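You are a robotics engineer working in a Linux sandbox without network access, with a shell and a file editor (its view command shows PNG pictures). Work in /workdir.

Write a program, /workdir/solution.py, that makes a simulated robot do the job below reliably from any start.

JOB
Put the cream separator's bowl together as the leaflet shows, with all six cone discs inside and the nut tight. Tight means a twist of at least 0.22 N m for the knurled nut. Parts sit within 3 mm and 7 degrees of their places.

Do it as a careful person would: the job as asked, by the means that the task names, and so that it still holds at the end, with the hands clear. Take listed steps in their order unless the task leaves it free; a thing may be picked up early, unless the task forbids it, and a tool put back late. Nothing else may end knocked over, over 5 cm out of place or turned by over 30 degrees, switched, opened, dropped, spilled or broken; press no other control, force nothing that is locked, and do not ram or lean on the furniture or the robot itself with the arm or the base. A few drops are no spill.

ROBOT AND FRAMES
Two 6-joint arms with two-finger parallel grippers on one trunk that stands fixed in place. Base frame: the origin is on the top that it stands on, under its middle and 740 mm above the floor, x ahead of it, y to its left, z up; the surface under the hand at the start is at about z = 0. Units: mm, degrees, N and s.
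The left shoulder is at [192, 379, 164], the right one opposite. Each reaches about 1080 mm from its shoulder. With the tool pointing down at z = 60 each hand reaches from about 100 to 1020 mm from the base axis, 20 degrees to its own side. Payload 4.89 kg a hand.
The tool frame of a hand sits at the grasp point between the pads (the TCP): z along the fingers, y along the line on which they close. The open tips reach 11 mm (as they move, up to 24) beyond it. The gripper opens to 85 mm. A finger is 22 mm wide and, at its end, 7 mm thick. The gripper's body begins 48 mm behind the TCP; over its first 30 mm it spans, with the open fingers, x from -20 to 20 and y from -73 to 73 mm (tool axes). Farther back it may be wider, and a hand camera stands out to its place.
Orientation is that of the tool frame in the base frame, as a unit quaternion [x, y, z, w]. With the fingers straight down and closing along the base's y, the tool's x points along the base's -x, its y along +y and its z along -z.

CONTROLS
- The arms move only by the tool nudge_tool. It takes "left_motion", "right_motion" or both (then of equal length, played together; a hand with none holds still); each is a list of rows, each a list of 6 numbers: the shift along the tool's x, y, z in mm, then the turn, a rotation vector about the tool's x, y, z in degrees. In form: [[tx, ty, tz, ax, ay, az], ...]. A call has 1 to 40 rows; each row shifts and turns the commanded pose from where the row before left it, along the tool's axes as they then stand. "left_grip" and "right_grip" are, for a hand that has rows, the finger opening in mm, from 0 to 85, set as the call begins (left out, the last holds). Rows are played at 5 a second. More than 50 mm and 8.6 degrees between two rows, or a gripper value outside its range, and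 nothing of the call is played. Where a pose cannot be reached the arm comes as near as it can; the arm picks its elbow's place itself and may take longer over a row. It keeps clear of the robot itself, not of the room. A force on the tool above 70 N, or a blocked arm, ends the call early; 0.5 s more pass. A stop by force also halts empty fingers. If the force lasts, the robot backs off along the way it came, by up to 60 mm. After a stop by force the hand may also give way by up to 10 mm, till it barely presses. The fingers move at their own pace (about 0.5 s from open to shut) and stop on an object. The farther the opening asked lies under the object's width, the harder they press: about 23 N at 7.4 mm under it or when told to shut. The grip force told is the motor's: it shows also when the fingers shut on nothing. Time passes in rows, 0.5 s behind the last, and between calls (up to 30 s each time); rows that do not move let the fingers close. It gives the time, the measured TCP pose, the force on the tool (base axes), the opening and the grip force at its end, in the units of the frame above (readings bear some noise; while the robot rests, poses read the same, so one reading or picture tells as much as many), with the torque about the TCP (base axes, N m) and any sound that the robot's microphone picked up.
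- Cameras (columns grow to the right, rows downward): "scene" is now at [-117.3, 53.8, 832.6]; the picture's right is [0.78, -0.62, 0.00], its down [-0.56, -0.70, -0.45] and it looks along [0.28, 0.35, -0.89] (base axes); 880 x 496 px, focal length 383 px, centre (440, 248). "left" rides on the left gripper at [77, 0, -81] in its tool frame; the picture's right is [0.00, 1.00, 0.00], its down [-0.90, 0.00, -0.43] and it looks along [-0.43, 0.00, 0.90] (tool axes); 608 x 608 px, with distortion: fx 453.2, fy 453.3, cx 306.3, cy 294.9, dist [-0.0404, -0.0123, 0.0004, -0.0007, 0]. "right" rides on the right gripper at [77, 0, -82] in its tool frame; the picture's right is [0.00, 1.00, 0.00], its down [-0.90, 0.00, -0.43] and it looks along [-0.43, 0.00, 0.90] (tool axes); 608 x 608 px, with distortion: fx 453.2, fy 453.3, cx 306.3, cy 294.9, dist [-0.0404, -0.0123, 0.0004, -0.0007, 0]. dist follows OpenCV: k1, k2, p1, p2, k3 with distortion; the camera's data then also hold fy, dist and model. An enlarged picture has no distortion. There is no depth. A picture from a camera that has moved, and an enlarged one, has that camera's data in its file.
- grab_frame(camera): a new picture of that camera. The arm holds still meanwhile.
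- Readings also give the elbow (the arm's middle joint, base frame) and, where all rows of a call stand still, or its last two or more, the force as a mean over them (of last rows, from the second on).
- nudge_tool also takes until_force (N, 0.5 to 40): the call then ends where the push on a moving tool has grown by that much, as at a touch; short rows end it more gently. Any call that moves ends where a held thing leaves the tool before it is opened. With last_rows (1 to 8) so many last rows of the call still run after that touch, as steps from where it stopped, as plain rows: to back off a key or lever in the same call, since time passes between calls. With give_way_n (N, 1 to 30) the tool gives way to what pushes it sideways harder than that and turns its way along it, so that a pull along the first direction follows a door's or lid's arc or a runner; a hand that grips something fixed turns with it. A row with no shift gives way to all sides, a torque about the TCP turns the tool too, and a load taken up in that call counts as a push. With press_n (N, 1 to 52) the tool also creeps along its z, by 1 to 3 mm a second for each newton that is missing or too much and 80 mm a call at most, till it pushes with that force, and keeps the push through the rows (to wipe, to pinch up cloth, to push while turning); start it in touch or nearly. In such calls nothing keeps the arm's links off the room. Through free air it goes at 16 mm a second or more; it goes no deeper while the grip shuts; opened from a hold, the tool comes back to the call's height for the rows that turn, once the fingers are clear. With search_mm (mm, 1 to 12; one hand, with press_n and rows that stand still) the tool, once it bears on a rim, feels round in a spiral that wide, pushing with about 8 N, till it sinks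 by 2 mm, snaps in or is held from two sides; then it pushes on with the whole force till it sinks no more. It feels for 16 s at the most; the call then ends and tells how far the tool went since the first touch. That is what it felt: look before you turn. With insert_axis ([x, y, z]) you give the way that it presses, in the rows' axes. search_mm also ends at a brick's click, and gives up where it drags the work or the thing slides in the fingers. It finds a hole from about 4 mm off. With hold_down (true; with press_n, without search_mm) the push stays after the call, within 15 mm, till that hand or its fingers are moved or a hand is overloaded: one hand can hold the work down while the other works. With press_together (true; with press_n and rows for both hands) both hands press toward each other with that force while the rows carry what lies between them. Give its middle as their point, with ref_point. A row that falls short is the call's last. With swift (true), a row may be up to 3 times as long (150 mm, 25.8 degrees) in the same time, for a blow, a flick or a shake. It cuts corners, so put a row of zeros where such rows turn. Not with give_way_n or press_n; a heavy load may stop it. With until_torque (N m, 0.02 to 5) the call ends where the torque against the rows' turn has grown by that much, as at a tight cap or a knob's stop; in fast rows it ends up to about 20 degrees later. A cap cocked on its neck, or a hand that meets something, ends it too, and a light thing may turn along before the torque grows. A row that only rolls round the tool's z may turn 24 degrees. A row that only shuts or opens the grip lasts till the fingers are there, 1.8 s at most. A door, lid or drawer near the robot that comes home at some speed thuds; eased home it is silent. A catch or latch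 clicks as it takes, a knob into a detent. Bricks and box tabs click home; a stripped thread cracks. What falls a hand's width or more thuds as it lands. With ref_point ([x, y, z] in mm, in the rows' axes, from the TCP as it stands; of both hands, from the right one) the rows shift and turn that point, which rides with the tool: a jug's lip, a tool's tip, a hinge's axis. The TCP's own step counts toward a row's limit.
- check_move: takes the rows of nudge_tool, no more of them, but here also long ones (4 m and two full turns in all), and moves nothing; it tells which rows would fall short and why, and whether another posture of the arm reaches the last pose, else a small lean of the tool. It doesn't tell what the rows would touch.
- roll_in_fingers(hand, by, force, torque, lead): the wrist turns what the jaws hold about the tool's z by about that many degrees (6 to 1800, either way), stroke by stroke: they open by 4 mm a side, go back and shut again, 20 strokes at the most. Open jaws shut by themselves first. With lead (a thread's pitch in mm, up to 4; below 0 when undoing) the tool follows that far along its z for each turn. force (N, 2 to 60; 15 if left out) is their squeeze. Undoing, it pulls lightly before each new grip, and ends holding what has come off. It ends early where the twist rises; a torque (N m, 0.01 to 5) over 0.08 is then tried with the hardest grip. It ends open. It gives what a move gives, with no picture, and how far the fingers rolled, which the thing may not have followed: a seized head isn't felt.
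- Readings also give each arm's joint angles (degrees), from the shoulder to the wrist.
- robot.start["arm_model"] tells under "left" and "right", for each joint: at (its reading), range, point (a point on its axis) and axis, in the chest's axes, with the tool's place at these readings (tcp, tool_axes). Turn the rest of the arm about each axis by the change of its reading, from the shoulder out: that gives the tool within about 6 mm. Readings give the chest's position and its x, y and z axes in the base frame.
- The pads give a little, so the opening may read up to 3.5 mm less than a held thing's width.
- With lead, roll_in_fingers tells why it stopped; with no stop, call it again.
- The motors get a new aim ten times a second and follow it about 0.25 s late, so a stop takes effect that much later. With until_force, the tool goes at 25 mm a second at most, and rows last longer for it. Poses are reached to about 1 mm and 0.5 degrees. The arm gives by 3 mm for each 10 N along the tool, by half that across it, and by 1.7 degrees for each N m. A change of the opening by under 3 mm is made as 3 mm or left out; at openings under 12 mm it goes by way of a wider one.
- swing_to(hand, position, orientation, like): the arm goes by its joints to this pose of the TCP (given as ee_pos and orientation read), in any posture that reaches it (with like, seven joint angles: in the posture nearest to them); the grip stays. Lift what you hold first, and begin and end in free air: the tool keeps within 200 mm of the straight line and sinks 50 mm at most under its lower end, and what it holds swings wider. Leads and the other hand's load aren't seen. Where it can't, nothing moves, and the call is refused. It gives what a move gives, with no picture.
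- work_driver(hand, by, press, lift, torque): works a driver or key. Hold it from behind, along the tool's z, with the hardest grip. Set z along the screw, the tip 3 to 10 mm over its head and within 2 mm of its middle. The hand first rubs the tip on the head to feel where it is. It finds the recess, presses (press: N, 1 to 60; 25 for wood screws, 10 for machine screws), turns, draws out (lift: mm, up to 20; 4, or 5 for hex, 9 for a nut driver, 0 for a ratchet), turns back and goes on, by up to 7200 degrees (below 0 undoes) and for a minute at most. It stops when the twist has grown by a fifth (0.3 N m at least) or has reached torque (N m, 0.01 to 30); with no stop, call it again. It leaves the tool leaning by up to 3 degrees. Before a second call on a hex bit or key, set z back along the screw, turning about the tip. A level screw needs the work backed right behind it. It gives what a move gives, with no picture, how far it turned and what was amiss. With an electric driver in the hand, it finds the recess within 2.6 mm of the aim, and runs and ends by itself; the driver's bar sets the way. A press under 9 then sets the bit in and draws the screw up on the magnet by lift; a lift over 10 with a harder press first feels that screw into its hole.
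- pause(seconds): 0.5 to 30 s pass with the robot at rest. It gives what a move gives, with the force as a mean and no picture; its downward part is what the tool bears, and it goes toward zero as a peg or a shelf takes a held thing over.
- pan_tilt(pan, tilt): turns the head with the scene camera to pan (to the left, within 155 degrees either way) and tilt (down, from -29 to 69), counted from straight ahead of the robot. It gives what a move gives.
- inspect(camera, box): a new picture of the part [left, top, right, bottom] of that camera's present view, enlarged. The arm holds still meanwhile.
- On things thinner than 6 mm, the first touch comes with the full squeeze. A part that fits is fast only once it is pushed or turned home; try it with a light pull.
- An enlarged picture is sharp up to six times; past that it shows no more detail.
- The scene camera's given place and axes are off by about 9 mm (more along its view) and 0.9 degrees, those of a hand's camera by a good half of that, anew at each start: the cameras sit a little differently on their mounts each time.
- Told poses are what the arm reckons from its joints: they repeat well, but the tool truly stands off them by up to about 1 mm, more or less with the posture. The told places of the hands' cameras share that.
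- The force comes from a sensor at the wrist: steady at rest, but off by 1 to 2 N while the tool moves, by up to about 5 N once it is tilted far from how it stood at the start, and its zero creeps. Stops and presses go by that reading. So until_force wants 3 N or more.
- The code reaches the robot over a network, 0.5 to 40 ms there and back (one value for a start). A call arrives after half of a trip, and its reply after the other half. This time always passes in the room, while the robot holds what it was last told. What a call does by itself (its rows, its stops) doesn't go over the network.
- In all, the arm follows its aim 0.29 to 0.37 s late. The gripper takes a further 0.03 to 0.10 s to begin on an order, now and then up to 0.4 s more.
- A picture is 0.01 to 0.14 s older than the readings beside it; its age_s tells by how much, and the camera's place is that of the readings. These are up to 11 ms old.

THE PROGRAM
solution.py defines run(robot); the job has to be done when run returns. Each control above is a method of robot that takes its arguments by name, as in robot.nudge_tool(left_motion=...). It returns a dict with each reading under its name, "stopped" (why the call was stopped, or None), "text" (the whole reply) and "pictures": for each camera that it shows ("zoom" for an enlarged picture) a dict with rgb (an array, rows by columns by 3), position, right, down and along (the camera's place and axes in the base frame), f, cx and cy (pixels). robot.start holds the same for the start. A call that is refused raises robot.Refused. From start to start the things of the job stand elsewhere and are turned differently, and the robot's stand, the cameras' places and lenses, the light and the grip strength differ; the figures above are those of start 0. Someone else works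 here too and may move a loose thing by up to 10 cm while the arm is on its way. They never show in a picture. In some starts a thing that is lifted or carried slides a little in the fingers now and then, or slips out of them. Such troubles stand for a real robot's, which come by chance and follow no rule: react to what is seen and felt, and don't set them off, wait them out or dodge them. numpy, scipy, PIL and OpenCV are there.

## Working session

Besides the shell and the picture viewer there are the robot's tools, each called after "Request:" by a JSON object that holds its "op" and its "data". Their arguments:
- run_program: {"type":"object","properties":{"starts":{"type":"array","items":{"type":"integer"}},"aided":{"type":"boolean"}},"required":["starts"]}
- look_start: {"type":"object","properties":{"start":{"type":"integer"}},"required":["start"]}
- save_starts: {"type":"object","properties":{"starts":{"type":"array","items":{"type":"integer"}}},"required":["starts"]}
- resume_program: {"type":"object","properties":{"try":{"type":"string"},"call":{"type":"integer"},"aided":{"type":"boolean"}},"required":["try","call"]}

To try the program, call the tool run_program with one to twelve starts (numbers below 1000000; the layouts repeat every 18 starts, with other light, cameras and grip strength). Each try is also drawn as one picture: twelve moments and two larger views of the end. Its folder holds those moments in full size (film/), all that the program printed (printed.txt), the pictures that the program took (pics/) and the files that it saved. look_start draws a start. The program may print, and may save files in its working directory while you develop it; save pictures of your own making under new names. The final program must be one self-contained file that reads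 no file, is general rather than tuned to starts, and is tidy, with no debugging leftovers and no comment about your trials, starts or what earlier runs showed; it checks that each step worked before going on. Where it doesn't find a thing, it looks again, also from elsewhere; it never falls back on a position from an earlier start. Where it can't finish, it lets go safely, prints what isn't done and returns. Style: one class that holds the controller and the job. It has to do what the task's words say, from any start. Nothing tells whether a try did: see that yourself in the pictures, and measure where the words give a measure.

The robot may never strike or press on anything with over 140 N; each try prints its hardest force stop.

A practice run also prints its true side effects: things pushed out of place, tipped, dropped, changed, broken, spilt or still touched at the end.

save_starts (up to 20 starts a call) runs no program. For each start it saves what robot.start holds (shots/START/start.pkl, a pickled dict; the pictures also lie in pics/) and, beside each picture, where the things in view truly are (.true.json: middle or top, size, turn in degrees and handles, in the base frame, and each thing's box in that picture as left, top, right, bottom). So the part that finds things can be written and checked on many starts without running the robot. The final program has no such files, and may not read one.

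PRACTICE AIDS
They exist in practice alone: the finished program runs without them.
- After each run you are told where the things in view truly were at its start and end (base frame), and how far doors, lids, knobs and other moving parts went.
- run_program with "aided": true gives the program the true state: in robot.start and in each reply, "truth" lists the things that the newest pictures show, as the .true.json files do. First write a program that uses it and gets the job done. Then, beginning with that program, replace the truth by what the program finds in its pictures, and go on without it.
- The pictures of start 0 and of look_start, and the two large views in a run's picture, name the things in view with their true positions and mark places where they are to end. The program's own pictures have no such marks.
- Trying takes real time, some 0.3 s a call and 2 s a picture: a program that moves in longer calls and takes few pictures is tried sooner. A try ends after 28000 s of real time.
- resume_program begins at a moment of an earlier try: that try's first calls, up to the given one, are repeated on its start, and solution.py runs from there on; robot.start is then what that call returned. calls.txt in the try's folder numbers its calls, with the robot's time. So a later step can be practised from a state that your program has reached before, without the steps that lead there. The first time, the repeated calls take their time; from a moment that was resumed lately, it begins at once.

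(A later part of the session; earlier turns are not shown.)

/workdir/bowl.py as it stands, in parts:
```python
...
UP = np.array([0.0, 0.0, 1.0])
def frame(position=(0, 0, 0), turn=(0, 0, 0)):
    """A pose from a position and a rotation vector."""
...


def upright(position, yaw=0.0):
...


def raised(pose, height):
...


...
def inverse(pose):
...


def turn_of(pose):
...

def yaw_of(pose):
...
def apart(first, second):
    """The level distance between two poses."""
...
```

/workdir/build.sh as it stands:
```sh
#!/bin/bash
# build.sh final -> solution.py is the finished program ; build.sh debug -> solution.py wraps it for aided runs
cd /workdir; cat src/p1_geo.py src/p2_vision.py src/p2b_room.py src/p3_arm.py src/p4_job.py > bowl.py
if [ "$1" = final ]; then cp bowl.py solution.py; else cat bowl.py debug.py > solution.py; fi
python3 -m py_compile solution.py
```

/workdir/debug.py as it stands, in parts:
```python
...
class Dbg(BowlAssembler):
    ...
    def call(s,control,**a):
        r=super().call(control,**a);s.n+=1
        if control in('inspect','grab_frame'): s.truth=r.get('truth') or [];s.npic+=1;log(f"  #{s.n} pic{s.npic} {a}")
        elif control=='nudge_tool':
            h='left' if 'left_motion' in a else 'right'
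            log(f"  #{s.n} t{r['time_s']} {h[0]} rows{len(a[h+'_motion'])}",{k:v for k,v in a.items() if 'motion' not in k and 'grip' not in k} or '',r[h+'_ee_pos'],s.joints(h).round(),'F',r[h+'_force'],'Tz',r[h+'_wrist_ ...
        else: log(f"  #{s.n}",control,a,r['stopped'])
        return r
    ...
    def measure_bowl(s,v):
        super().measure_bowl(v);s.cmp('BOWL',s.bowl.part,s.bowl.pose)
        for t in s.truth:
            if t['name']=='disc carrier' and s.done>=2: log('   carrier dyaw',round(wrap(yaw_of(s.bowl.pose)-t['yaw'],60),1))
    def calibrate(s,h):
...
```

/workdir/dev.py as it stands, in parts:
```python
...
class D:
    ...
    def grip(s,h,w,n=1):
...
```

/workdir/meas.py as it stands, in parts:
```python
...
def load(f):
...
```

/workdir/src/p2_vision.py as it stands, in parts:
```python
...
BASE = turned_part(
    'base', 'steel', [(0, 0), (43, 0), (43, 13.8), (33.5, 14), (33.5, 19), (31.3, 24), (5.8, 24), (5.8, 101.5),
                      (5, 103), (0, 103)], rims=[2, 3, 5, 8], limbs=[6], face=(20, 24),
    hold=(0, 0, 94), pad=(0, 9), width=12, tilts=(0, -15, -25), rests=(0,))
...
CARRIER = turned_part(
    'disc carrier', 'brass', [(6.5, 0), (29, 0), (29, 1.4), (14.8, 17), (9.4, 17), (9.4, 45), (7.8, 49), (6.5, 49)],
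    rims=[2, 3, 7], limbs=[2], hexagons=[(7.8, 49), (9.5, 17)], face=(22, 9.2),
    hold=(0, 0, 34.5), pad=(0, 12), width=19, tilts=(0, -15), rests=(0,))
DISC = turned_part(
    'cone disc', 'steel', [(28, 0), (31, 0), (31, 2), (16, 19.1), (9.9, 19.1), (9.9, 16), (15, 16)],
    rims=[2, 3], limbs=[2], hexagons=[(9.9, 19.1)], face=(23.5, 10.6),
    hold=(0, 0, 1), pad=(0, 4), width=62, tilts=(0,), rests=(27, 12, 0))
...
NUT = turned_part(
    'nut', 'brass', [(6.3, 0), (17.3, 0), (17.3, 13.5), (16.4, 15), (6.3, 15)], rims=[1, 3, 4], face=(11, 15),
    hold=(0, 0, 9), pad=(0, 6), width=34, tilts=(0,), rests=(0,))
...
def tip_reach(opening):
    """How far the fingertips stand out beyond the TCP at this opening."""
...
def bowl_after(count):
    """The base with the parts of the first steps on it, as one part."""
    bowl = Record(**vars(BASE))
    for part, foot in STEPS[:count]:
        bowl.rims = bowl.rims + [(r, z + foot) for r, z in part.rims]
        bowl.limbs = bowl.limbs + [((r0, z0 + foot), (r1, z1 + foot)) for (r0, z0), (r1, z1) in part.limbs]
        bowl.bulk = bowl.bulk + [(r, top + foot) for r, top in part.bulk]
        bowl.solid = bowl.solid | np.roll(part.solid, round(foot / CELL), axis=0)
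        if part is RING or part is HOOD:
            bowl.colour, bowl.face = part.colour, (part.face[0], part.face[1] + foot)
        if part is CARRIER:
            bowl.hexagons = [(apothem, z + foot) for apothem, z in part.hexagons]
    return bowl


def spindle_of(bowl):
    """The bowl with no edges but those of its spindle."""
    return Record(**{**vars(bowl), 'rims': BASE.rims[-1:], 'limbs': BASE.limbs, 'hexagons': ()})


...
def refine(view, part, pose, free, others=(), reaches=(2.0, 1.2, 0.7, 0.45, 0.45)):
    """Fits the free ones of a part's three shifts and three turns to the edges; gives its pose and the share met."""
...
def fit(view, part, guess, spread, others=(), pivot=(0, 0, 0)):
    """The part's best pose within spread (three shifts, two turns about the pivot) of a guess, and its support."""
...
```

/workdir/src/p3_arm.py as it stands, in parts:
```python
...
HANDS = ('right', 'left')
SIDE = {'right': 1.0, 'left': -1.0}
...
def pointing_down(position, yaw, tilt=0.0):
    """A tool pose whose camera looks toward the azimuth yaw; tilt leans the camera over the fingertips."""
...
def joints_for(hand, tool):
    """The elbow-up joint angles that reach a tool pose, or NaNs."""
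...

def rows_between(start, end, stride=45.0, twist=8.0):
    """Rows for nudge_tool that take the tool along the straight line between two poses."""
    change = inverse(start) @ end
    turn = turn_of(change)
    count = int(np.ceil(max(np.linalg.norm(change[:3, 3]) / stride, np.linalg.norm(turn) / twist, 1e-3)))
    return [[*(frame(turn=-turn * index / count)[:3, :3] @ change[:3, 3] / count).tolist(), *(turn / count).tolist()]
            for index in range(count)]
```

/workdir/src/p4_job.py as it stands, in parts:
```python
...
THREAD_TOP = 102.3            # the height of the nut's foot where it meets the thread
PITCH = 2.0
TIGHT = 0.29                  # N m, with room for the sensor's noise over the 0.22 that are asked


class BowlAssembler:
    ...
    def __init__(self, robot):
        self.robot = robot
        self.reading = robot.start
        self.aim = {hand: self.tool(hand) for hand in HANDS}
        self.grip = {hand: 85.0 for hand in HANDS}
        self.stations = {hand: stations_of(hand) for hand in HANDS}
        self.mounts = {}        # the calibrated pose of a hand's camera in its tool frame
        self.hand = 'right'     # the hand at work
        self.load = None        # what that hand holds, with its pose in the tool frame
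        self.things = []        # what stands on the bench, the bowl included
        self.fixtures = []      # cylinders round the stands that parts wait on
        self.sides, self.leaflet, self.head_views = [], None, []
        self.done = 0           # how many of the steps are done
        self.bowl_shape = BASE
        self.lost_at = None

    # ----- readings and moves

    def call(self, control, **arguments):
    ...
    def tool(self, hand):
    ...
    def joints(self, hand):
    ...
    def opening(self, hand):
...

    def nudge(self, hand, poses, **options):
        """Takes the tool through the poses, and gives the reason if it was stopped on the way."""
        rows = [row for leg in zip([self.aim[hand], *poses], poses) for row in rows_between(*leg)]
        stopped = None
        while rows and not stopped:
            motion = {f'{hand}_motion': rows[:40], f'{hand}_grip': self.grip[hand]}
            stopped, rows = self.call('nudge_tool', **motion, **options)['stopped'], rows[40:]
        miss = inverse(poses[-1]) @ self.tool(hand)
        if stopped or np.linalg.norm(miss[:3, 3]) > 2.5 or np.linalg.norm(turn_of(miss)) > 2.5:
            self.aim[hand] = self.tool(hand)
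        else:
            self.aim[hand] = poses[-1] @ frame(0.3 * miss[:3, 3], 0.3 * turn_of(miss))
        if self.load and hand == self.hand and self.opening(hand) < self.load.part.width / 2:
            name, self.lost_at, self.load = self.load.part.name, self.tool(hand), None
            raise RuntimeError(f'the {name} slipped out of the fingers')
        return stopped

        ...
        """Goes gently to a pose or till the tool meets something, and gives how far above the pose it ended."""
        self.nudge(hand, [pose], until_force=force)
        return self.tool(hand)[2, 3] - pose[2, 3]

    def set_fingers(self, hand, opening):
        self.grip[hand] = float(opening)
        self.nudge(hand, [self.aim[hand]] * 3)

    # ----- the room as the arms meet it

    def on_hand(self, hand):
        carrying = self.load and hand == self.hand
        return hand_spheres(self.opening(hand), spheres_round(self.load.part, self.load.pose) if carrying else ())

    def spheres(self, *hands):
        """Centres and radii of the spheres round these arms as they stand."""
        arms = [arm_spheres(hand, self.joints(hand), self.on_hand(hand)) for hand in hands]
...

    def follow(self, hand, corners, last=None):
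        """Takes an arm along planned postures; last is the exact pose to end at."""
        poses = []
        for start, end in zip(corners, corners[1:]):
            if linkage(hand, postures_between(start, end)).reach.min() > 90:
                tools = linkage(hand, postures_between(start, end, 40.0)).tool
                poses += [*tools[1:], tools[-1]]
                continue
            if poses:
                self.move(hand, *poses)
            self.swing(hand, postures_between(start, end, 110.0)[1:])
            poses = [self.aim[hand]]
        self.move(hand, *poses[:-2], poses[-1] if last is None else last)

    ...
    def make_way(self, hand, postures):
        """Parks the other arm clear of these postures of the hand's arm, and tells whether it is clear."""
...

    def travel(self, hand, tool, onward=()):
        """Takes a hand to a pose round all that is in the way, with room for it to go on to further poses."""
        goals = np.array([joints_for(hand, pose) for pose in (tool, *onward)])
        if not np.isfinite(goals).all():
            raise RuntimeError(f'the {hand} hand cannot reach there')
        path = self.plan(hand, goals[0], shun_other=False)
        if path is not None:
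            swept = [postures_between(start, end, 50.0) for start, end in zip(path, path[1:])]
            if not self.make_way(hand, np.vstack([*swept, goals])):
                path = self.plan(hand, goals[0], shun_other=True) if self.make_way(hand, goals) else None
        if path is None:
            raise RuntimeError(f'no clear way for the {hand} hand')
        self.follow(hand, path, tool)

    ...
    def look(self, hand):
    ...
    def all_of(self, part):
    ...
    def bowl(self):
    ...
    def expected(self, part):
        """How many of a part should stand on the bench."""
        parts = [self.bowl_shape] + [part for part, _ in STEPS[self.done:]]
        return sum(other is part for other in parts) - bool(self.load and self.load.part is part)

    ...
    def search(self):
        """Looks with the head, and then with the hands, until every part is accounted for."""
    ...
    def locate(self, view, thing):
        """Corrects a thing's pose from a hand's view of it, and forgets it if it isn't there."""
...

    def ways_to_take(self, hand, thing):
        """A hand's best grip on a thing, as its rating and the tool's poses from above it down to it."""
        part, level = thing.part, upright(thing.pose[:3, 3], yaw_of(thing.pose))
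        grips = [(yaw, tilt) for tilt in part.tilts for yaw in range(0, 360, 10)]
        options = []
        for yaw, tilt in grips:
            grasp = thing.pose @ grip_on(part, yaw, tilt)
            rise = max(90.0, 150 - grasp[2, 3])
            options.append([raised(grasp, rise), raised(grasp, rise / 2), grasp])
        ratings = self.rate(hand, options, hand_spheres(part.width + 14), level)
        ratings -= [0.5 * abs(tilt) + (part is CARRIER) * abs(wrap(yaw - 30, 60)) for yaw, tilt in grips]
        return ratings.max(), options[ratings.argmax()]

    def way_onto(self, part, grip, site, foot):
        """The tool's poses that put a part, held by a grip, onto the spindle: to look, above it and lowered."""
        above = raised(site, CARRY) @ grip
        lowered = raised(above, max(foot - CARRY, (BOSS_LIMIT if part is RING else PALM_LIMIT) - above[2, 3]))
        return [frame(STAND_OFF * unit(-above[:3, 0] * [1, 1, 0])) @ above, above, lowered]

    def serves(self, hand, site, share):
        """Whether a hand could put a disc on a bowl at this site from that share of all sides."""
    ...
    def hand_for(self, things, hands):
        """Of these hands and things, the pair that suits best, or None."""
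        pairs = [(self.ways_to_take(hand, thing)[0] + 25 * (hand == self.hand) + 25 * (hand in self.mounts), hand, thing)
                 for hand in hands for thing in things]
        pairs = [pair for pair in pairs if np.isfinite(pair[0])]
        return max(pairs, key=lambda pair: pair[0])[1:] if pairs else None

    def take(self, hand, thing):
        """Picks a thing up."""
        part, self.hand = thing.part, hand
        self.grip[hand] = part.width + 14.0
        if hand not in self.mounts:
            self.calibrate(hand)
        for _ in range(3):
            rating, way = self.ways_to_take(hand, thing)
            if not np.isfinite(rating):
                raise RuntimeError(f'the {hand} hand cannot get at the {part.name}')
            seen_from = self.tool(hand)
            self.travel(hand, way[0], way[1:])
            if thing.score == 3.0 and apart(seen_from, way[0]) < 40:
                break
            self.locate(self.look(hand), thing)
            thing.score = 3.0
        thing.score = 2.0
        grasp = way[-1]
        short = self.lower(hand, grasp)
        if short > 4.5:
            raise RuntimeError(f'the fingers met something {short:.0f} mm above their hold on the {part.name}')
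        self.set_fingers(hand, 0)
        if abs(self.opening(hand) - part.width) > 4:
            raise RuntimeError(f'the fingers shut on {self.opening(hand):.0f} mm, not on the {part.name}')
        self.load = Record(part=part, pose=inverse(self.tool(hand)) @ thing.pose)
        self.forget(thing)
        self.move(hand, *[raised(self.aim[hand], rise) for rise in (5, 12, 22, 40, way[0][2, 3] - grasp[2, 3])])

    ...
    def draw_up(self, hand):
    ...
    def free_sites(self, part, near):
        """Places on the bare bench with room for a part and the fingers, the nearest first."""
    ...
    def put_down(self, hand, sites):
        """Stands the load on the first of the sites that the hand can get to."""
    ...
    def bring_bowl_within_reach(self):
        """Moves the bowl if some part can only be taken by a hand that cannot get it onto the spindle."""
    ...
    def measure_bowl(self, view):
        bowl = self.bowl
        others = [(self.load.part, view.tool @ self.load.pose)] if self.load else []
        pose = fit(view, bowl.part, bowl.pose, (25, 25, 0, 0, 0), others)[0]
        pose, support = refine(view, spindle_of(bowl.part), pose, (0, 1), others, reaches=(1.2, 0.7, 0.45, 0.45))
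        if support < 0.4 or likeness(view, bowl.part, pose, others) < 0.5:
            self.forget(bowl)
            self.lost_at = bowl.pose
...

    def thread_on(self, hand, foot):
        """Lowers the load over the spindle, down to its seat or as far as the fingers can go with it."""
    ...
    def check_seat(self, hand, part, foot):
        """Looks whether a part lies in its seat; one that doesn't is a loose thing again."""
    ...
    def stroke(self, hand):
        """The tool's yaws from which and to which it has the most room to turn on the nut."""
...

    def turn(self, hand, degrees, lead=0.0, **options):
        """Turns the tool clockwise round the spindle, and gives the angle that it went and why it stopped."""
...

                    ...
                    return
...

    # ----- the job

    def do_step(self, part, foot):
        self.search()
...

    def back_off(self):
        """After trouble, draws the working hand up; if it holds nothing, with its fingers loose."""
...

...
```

View /workdir/pics/g.png

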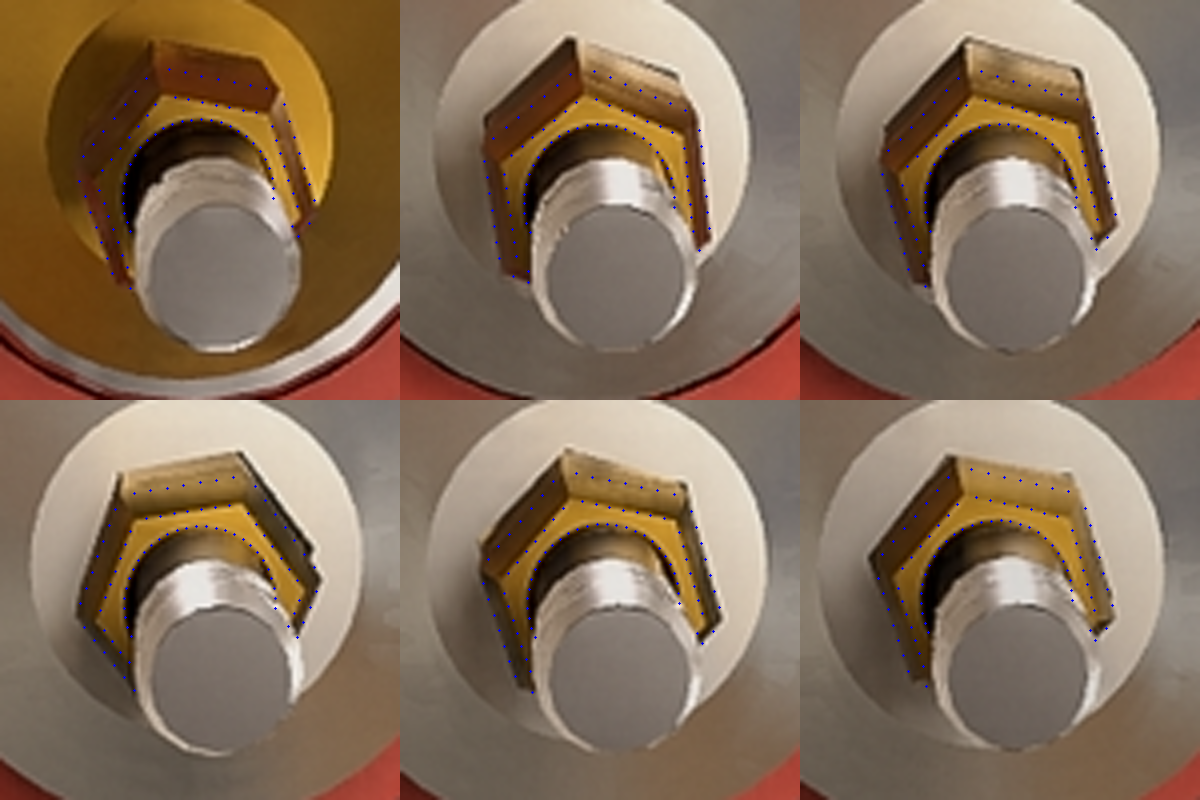

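```bash
cd /workdir && python3 - <<'EOF'
s=open('src/p2_vision.py').read()
s=s.replace("[(6.3, 0), (17.3, 0), (17.3, 13.5), (16.4, 15), (6.3, 15)], rims=[1, 3, 4]","[(6.3, 0), (17, 0.5), (17.3, 13.5), (16.4, 15), (6.3, 15)], rims=[1, 3, 4]")
s=s.replace('''        if part is CARRIER:
            bowl.hexagons = [(apothem, z + foot) for apothem, z in part.hexagons]
''','')
s=s.replace('''def spindle_of(bowl):
    """The bowl with no edges but those of its spindle."""
    return Record(**{**vars(bowl), 'rims': BASE.rims[-1:], 'limbs': BASE.limbs, 'hexagons': ()})
''','''def guide_of(bowl, part):
    """The bowl with only the edges of what guides a part on: the carrier's hexagon for a disc, else the spindle."""
    if part is DISC:
        return Record(**{**vars(bowl), 'rims': [(6.5, 73)], 'limbs': [], 'hexagons': [(7.8, 73), (9.5, 69)]})
    return Record(**{**vars(bowl), 'rims': BASE.rims[-1:], 'limbs': BASE.limbs})
''')
open('src/p2_vision.py','w').write(s)

s=open('src/p4_job.py').read()
a=s.index('    def nudge(self');b=s.index('    # ----- the room as')
s=s[:a]+'''    def nudge(self, hand, poses, twist=8.0, **options):
        """Takes the tool through the poses, and gives the reason if it was stopped on the way."""
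        rows = [row for leg in zip([self.aim[hand], *poses], poses) for row in rows_between(*leg, twist)]
        stopped = None
        while rows and not stopped:
            motion = {f'{hand}_motion': rows[:40], f'{hand}_grip': self.grip[hand]}
            stopped, rows = self.call('nudge_tool', **motion, **options)['stopped'], rows[40:]
        self.aim[hand] = self.tool(hand) if stopped else poses[-1]
        if 'press_n' in options:
            pressed = self.tool(hand)[2, 3] - GIVE * self.reading[f'{hand}_force'][2]
            self.aim[hand] = raised(self.aim[hand], pressed - self.aim[hand][2, 3])
        if self.load and hand == self.hand and self.opening(hand) < self.load.part.width / 2:
            name, self.lost_at, self.load = self.load.part.name, self.tool(hand), None
            raise RuntimeError(f'the {name} slipped out of the fingers')
        return stopped

    def move(self, hand, *poses):
        """Goes through free air by the poses and comes to rest at the last. What it misses by corrects the aim."""
        goal = poses[-1]
        for _ in range(3):
            stopped = self.nudge(hand, [*poses, goal])
            if stopped:
                raise RuntimeError(f'the {hand} hand was {stopped}')
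            miss = inverse(goal) @ self.tool(hand)
            if np.linalg.norm(miss[:3, 3]) < 1.5 and np.linalg.norm(turn_of(miss)) < 1.5:
                self.aim[hand] = goal @ frame(0.3 * miss[:3, 3], 0.3 * turn_of(miss))
                return
            self.aim[hand], poses = self.tool(hand), ()
            if np.linalg.norm(miss[:3, 3]) > 15:
                break
        raise RuntimeError(f'the {hand} hand fell short')

    def lower(self, hand, pose):
        """Goes gently to a pose or till the tool meets something, and gives how far above the pose it ended."""
        self.nudge(hand, [pose], until_force=5)
        return self.tool(hand)[2, 3] - pose[2, 3]

    def set_fingers(self, hand, opening):
        self.grip[hand] = float(opening)
        self.nudge(hand, [self.aim[hand]] * 2)

'''+s[b:]
s=s.replace('''PITCH = 2.0
TIGHT = 0.29                  # N m, with room for the sensor's noise over the 0.22 that are asked
''','''PITCH = 2.0                   # of the spindle's thread
TIGHT = 0.28                  # N m, with room for the sensor's noise over the 0.22 that are asked
GIVE = 0.3                    # mm that the arm gives for each newton along the tool
''')
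s=s.replace('''        self.lost_at = None

    # ----- readings''','''        self.lost_at = None     # where a thing was last seen that is now looked for
        self.nut_foot = None    # the nut's height, once it is on the thread

    # ----- readings''')
s=s.replace("return sum(other is part for other in parts) - bool(self.load and self.load.part is part)",
"""away = [self.load.part] if self.load else [NUT] if self.nut_foot else []
        return sum(other is part for other in parts) - sum(other is part for other in away)""")
s=s.replace('''        others = [(self.load.part, view.tool @ self.load.pose)] if self.load else []
        pose = fit(view, bowl.part, bowl.pose, (25, 25, 0, 0, 0), others)[0]
        pose, support = refine(view, spindle_of(bowl.part), pose, (0, 1), others, reaches=(1.2, 0.7, 0.45, 0.45))
''','''        others = [(self.load.part, view.tool @ self.load.pose)]
        pose = fit(view, bowl.part, bowl.pose, (25, 25, 0, 0, 0), others)[0]
        pose, support = fit(view, guide_of(bowl.part, self.load.part), pose, (1, 1, 0, 0, 0), others)
''')
a=s.index('    def turn(self');b=s.index('    # ----- the job')
s=s[:a]+'''    def roll(self, hand, degrees, lead=0.0, **options):
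        """Rolls the tool about its own axis, clockwise from above; gives the angle it went and why it stopped."""
        start, angles = self.joints(hand)[5], np.linspace(0, degrees, 2 + int(abs(degrees) / (15 if lead else 22)))
        poses = [self.aim[hand] @ frame(lead * angle / 360 * UP, angle * UP) for angle in angles[1:]]
        stopped = self.nudge(hand, poses, 23.0, **options)
        return SIDE[hand] * (self.joints(hand)[5] - start), stopped

    def twist(self, hand):
        return self.reading[f'{hand}_wrist_torque'][2]

    def regrip_nut(self, hand, yaw, height):
        """Takes the nut anew, with the tool at this yaw and the fingertips at this height.
        Gives what the sensor read of twist while the fingers were open."""
        self.set_fingers(hand, NUT.width + 12)
        place = self.bowl.pose[:3, 3] + (height + tip_reach(NUT.width)) * UP
        present = yaw_of(self.aim[hand]) + 180
        self.nudge(hand, [pointing_down(place, present)])
        self.roll(hand, 20 - (yaw - present + 20) % 360)
        self.move(hand, pointing_down(place, yaw))
        zero = self.twist(hand)
        self.set_fingers(hand, 0)
        if abs(self.opening(hand) - NUT.width) > 4:
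            raise RuntimeError('the fingers missed the nut')
        return zero

    def start_nut(self, hand):
        """Turns the nut, which rests on the spindle, into the thread and tries it with a light pull."""
        swing = (yaw_of(self.aim[hand]) + 190 - self.stroke(hand)[1]) % 360 - 10
        axis = upright(self.bowl.pose[:3, 3])
        poses = [axis @ upright((0, 0, 0), -angle) @ inverse(axis) @ self.aim[hand]
                 for angle in np.linspace(0, swing, 2 + int(swing / 7.9))]
        if not self.make_way(hand, np.array([joints_for(hand, pose) for pose in poses[::3]])):
            raise RuntimeError('the other arm is in the way')
        self.nudge(hand, poses, press_n=5)
        turned = self.tool(hand)
        self.nudge(hand, [raised(turned, rise) for rise in (0.5, 1.0, 1.5, 2.0, 2.0, 2.0)])
        if self.reading[f'{hand}_force'][2] > -3.5 and self.tool(hand)[2, 3] > turned[2, 3] + 1.2:
            raise RuntimeError('the nut did not take the thread')
        self.load, self.nut_foot = None, THREAD_TOP - PITCH * swing / 360

    def run_nut_down(self, hand, seat):
        first, last = self.stroke(hand)
        for _ in range(int(3200 / (first - last))):
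            self.regrip_nut(hand, first, self.nut_foot + 4)
            angle, stopped = self.roll(hand, first - last, PITCH, until_torque=0.12)
            self.nut_foot = max(seat, self.nut_foot - PITCH * angle / 360)
            if stopped and self.nut_foot < seat + 2:
                self.nut_foot = seat
                return
        raise RuntimeError('the nut did not run down to the hood')

    def tighten_nut(self, hand):
        """Twists the nut while pressing the bowl to the bench, so that it doesn't turn along too soon. A reading
        counts if the fingers, which creep down the nut, are still clear of the hood; two such have to be tight."""
        first, tight = self.stroke(hand)[0], 0
        for press in (16, 16, 18, 18, 20, 20, 22):
            zero = self.regrip_nut(hand, first, self.nut_foot + 7.5)
            self.nudge(hand, [self.aim[hand] @ frame(turn=angle * UP) for angle in (0, 0, 0, 3, 6, 9, 12)], press_n=press)
            clear = self.tool(hand)[2, 3] - tip_reach(NUT.width) > self.nut_foot + 0.8
            tight += clear and self.twist(hand) - zero > TIGHT
            if tight == 2:
                self.set_fingers(hand, NUT.width + 12)
                self.draw_up(hand)
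                return
        raise RuntimeError('the nut did not come tight')

'''+s[b:]
a=s.index('    def do_step(self');b=s.index('    def back_off')
s=s[:a]+'''    def fetch(self, part):
        """Sees to it that the working hand holds such a part."""
        self.search()
        if self.load and self.load.part is not part:
            self.put_down(self.hand, self.free_sites(self.load.part, self.tool(self.hand)))
        if not self.load:
            self.bring_bowl_within_reach()
            choice = self.hand_for(self.all_of(part), [hand for hand in HANDS if self.serves(hand, self.bowl.pose, 0.3)])
            if choice is None:
                raise RuntimeError(f'neither hand can get at the {part.name}')
            self.take(*choice)

    def do_step(self, part, foot):
        if self.nut_foot is None:
            self.fetch(part)
            self.thread_on(self.hand, foot)
            (self.start_nut if part is NUT else self.let_go)(self.hand)
        if part is NUT:
            self.run_nut_down(self.hand, foot)
            self.tighten_nut(self.hand)
        self.check_seat(self.hand, part, foot)
        self.done += 1
        self.bowl.part = self.bowl_shape = bowl_after(self.done)

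'''+s[b:]
# quicker pick: the correction and the first half of the way down in one free move
s=s.replace('''        for _ in range(3):
            rating, way = self.ways_to_take(hand, thing)
            if not np.isfinite(rating):
                raise RuntimeError(f'the {hand} hand cannot get at the {part.name}')
            seen_from = self.tool(hand)
            self.travel(hand, way[0], way[1:])
            if thing.score == 3.0 and apart(seen_from, way[0]) < 40:
                break
            self.locate(self.look(hand), thing)
            thing.score = 3.0
        thing.score = 2.0
        grasp = way[-1]
        short = self.lower(hand, grasp)
''','''        above, halfway, grasp = self.way_to_take(hand, thing)
        for _ in range(3):
            self.travel(hand, above, [halfway, grasp])
            self.locate(self.look(hand), thing)
            above, halfway, grasp = self.way_to_take(hand, thing)
            if apart(self.tool(hand), above) < 40:
                break
        self.travel(hand, above, [halfway, grasp], then=[halfway])
        short = self.lower(hand, grasp)
''')
s=s.replace("way[0][2, 3] - grasp[2, 3])])","above[2, 3] - grasp[2, 3])])")
s=s.replace('''    def ways_to_take(self, hand, thing):
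        """A hand's best grip on a thing, as its rating and the tool's poses from above it down to it."""''','''    def best_grip(self, hand, thing):
        """A hand's best grip on a thing, as its rating and the tool's poses from above it down to it."""''')
s=s.replace("self.ways_to_take(hand, thing)[0]","self.best_grip(hand, thing)[0]")
s=s.replace('''    def way_onto(self''','''    def way_to_take(self, hand, thing):
        rating, way = self.best_grip(hand, thing)
        if not np.isfinite(rating):
            raise RuntimeError(f'the {hand} hand cannot get at the {thing.part.name}')
        return way

    def way_onto(self''')
s=s.replace('''    def travel(self, hand, tool, onward=()):
        """Takes a hand to a pose round all that is in the way, with room for it to go on to further poses."""''','''    def travel(self, hand, tool, onward=(), then=()):
        """Takes a hand to a pose round all that is in the way, and then straight through some more. The other arm
        also leaves room for the onward poses."""''')
s=s.replace("self.follow(hand, path, tool)","self.follow(hand, path, [tool, tool, *then] if then else [tool])")
s=s.replace('''    def follow(self, hand, corners, last=None):
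        """Takes an arm along planned postures; last is the exact pose to end at."""''','''    def follow(self, hand, corners, ending=()):
        """Takes an arm along planned postures; the poses of an ending stand in for the last of them."""''')
s=s.replace("self.move(hand, *poses[:-2], poses[-1] if last is None else last)","self.move(hand, *poses[:-2], *(ending or poses[-1:]))")
open('src/p4_job.py','w').write(s)
s=open('src/p3_arm.py').read()
s=s.replace("def rows_between(start, end, stride=45.0, twist=8.0):","def rows_between(start, end, twist):").replace("np.linalg.norm(change[:3, 3]) / stride","np.linalg.norm(change[:3, 3]) / 47")
open('src/p3_arm.py','w').write(s)
s=open('debug.py').read()
s=s.replace("r=super().call(control,**a);s.n+=1","t0=_time.time();r=super().call(control,**a);s.n+=1;dt=_time.time()-t0")
s=s.replace('''f"  #{s.n} t{r['time_s']} {h[0]}''','''f"  #{s.n} t{r['time_s']} ({dt:.0f}) {h[0]}''').replace('''pic{s.npic} {a}")''','''pic{s.npic} ({dt:.0f}) {a['camera']} {a.get('box') if a['camera']=='scene' else ''}")''')
s=s.replace("and s.done>=2: log","and 2<=s.done<8: log")
open('debug.py','w').write(s)
EOF
./build.sh debug
```

```text
(no output)
```

Request:
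{"op": "run_program", "data": {"starts": [19,22,16], "aided": true}}

```text
start 19: the program ran to its end; ended at 130 s after 70 calls; force stops 0; side effects: sb ring is still touched; picture: runs/022_start19/film.png
truly, at the start (base frame, mm): separator bowl base middle [323.0, 203.0, 52.0], turned 59.0 degrees; cone disc middle [345.0, 382.0, 36.0], turned -135.0 degrees; cone disc middle [413.0, 450.0, 36.0], turned -124.0 degrees; cone disc middle [481.0, 518.0, 36.0], turned -113.0 degrees; cone disc middle [413.0, 314.0, 36.0], turned -102.0 degrees; cone disc middle [481.0, 382.0, 36.0], turned -91.0 degrees; cone disc middle [549.0, 450.0, 36.0], turned -80.0 degrees; disc carrier middle [255.0, 295.0, 25.0], turned -175.0 degrees; top disc middle [135.0, 248.0, 17.0], turned 105.0 degrees; sealing ring middle [247.0, 120.0, 17.0], turned -135.0 degrees; bowl hood middle [239.0, -40.0, 36.0], turned -52.0 degrees; knurled nut middle [103.0, 57.0, 8.0], turned 106.0 degrees; leaflet middle [610.0, 158.0, 133.0], turned -156.0 degrees
truly, at the end (base frame, mm): separator bowl base middle [112.0, -122.0, 52.0], turned 55.0 degrees; cone disc middle [345.0, 382.0, 36.0], turned -135.0 degrees; cone disc middle [413.0, 450.0, 36.0], turned -124.0 degrees; cone disc middle [481.0, 518.0, 36.0], turned -113.0 degrees; cone disc middle [413.0, 314.0, 36.0], turned -102.0 degrees; cone disc middle [481.0, 382.0, 36.0], turned -91.0 degrees; cone disc middle [549.0, 450.0, 36.0], turned -80.0 degrees; disc carrier middle [255.0, 295.0, 25.0], turned -175.0 degrees; top disc middle [135.0, 248.0, 17.0], turned 105.0 degrees; sealing ring middle [112.0, -122.0, 164.0], turned 40.0 degrees; bowl hood middle [239.0, -40.0, 36.0], turned -52.0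 degrees; knurled nut middle [103.0, 57.0, 8.0], turned 106.0 degrees
[call 33] Step 1: the sealing ring is no longer where it was seen.
[call 45] Step 1: the bowl is no longer where it was seen.
[call 54] Step 1: the sealing ring stuck 26 mm above its place.
[call 59] Step 1: the sealing ring stuck 27 mm above its place.
[call 64] Step 1: the sealing ring stuck 26 mm above its place.
[call 69] Step 1: the sealing ring stuck 27 mm above its place.
Not done: sealing ring, disc carrier, cone disc, cone disc, cone disc, cone disc, cone disc, cone disc, top disc, hood, nut
calls 70 pics 23 sim 130.2 real 192 cpu 24

start 22: the program ran to its end; ended at 198 s after 90 calls; force stops 0; side effects: none; picture: runs/022_start22/film.png
truly, at the start (base frame, mm): separator bowl base middle [140.0, 316.0, 52.0], turned 85.0 degrees; cone disc middle [345.0, 382.0, 36.0], turned -135.0 degrees; cone disc middle [413.0, 450.0, 36.0], turned -124.0 degrees; cone disc middle [481.0, 518.0, 36.0], turned -113.0 degrees; cone disc middle [413.0, 314.0, 36.0], turned -102.0 degrees; cone disc middle [481.0, 382.0, 36.0], turned -91.0 degrees; cone disc middle [549.0, 450.0, 36.0], turned -80.0 degrees; disc carrier middle [352.0, 157.0, 25.0], turned -45.0 degrees; top disc middle [129.0, 10.0, 17.0], turned 152.0 degrees; sealing ring middle [247.0, 118.0, 17.0], turned -133.0 degrees; bowl hood middle [81.0, 112.0, 36.0], turned 111.0 degrees; knurled nut middle [297.0, 205.0, 8.0], turned 75.0 degrees; leaflet middle [554.0, 81.0, 133.0], turned -125.0 degrees
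truly, at the end (base frame, mm): separator bowl base middle [136.0, 302.0, 52.0], turned 64.0 degrees; cone disc middle [345.0, 382.0, 36.0], turned -135.0 degrees; cone disc middle [413.0, 450.0, 36.0], turned -124.0 degrees; cone disc middle [481.0, 518.0, 36.0], turned -113.0 degrees; cone disc middle [413.0, 314.0, 36.0], turned -102.0 degrees; cone disc middle [481.0, 382.0, 36.0], turned -91.0 degrees; cone disc middle [549.0, 450.0, 36.0], turned -80.0 degrees; disc carrier middle [352.0, 157.0, 25.0], turned -45.0 degrees; top disc middle [129.0, 10.0, 17.0], turned 152.0 degrees; sealing ring middle [247.0, 118.0, 17.0], turned -133.0 degrees; bowl hood middle [81.0, 112.0, 36.0], turned 111.0 degrees; knurled nut middle [297.0, 205.0, 8.0], turned 75.0 degrees
[call 45] Step 1: the base is no longer where it was seen.
[call 50] Step 1: the base is no longer where it was seen.
[call 59] Step 1: the base slipped out of the fingers.
[call 68] Step 1: the base slipped out of the fingers.
[call 78] Step 1: the base slipped out of the fingers.
[call 88] Step 1: the base slipped out of the fingers.
Not done: sealing ring, disc carrier, cone disc, cone disc, cone disc, cone disc, cone disc, cone disc, top disc, hood, nut
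calls 90 pics 32 sim 197.5 real 257 cpu 63

start 16: the program ran to its end; ended at 602 s after 202 calls; force stops 0; side effects: none; picture: runs/022_start16/film.png
truly, at the start (base frame, mm): separator bowl base middle [232.0, 420.0, 52.0], turned -168.0 degrees; cone disc middle [345.0, 382.0, 36.0], turned -135.0 degrees; cone disc middle [413.0, 450.0, 36.0], turned -124.0 degrees; cone disc middle [481.0, 518.0, 36.0], turned -113.0 degrees; cone disc middle [413.0, 314.0, 36.0], turned -102.0 degrees; cone disc middle [481.0, 382.0, 36.0], turned -91.0 degrees; cone disc middle [549.0, 450.0, 36.0], turned -80.0 degrees; disc carrier middle [152.0, 313.0, 25.0], turned -86.0 degrees; top disc middle [289.0, 287.0, 17.0], turned -103.0 degrees; sealing ring middle [247.0, 120.0, 17.0], turned -135.0 degrees; bowl hood middle [181.0, -74.0, 36.0], turned -51.0 degrees; knurled nut middle [15.0, 278.0, 8.0], turned 152.0 degrees; leaflet middle [520.0, 85.0, 133.0], turned -129.0 degrees
truly, at the end (base frame, mm): separator bowl base middle [118.0, 177.0, 52.0], turned -50.0 degrees; cone disc middle [345.0, 382.0, 36.0], turned -135.0 degrees; cone disc middle [413.0, 450.0, 36.0], turned -124.0 degrees; cone disc middle [481.0, 518.0, 36.0], turned -113.0 degrees; cone disc middle [413.0, 314.0, 36.0], turned -102.0 degrees; cone disc middle [481.0, 382.0, 36.0], turned -91.0 degrees; cone disc middle [549.0, 450.0, 36.0], turned -80.0 degrees; disc carrier middle [152.0, 313.0, 25.0], turned -86.0 degrees; top disc middle [289.0, 287.0, 17.0], turned -103.0 degrees; sealing ring middle [118.0, 177.0, 17.0], turned 145.0 degrees; bowl hood middle [181.0, -74.0, 36.0], turned -51.0 degrees; knurled nut middle [15.0, 278.0, 8.0],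 turned 152.0 degrees; leaflet middle [520.0, 85.0, 133.0], turned -129.0 degrees
[call 44] Step 1: the sealing ring stuck 28 mm above its place.
[call 52] Step 1: the sealing ring does not lie in its seat.
[call 103] Step 1: the sealing ring is nowhere to be seen.
[call 137] Step 1: the sealing ring is nowhere to be seen.
[call 161] Step 1: no clear way for the left hand.
[call 201] Step 1: the sealing ring is nowhere to be seen.
Not done: sealing ring, disc carrier, cone disc, cone disc, cone disc, cone disc, cone disc, cone disc, top disc, hood, nut
calls 202 pics 82 sim 602.2 real 830 cpu 266
```

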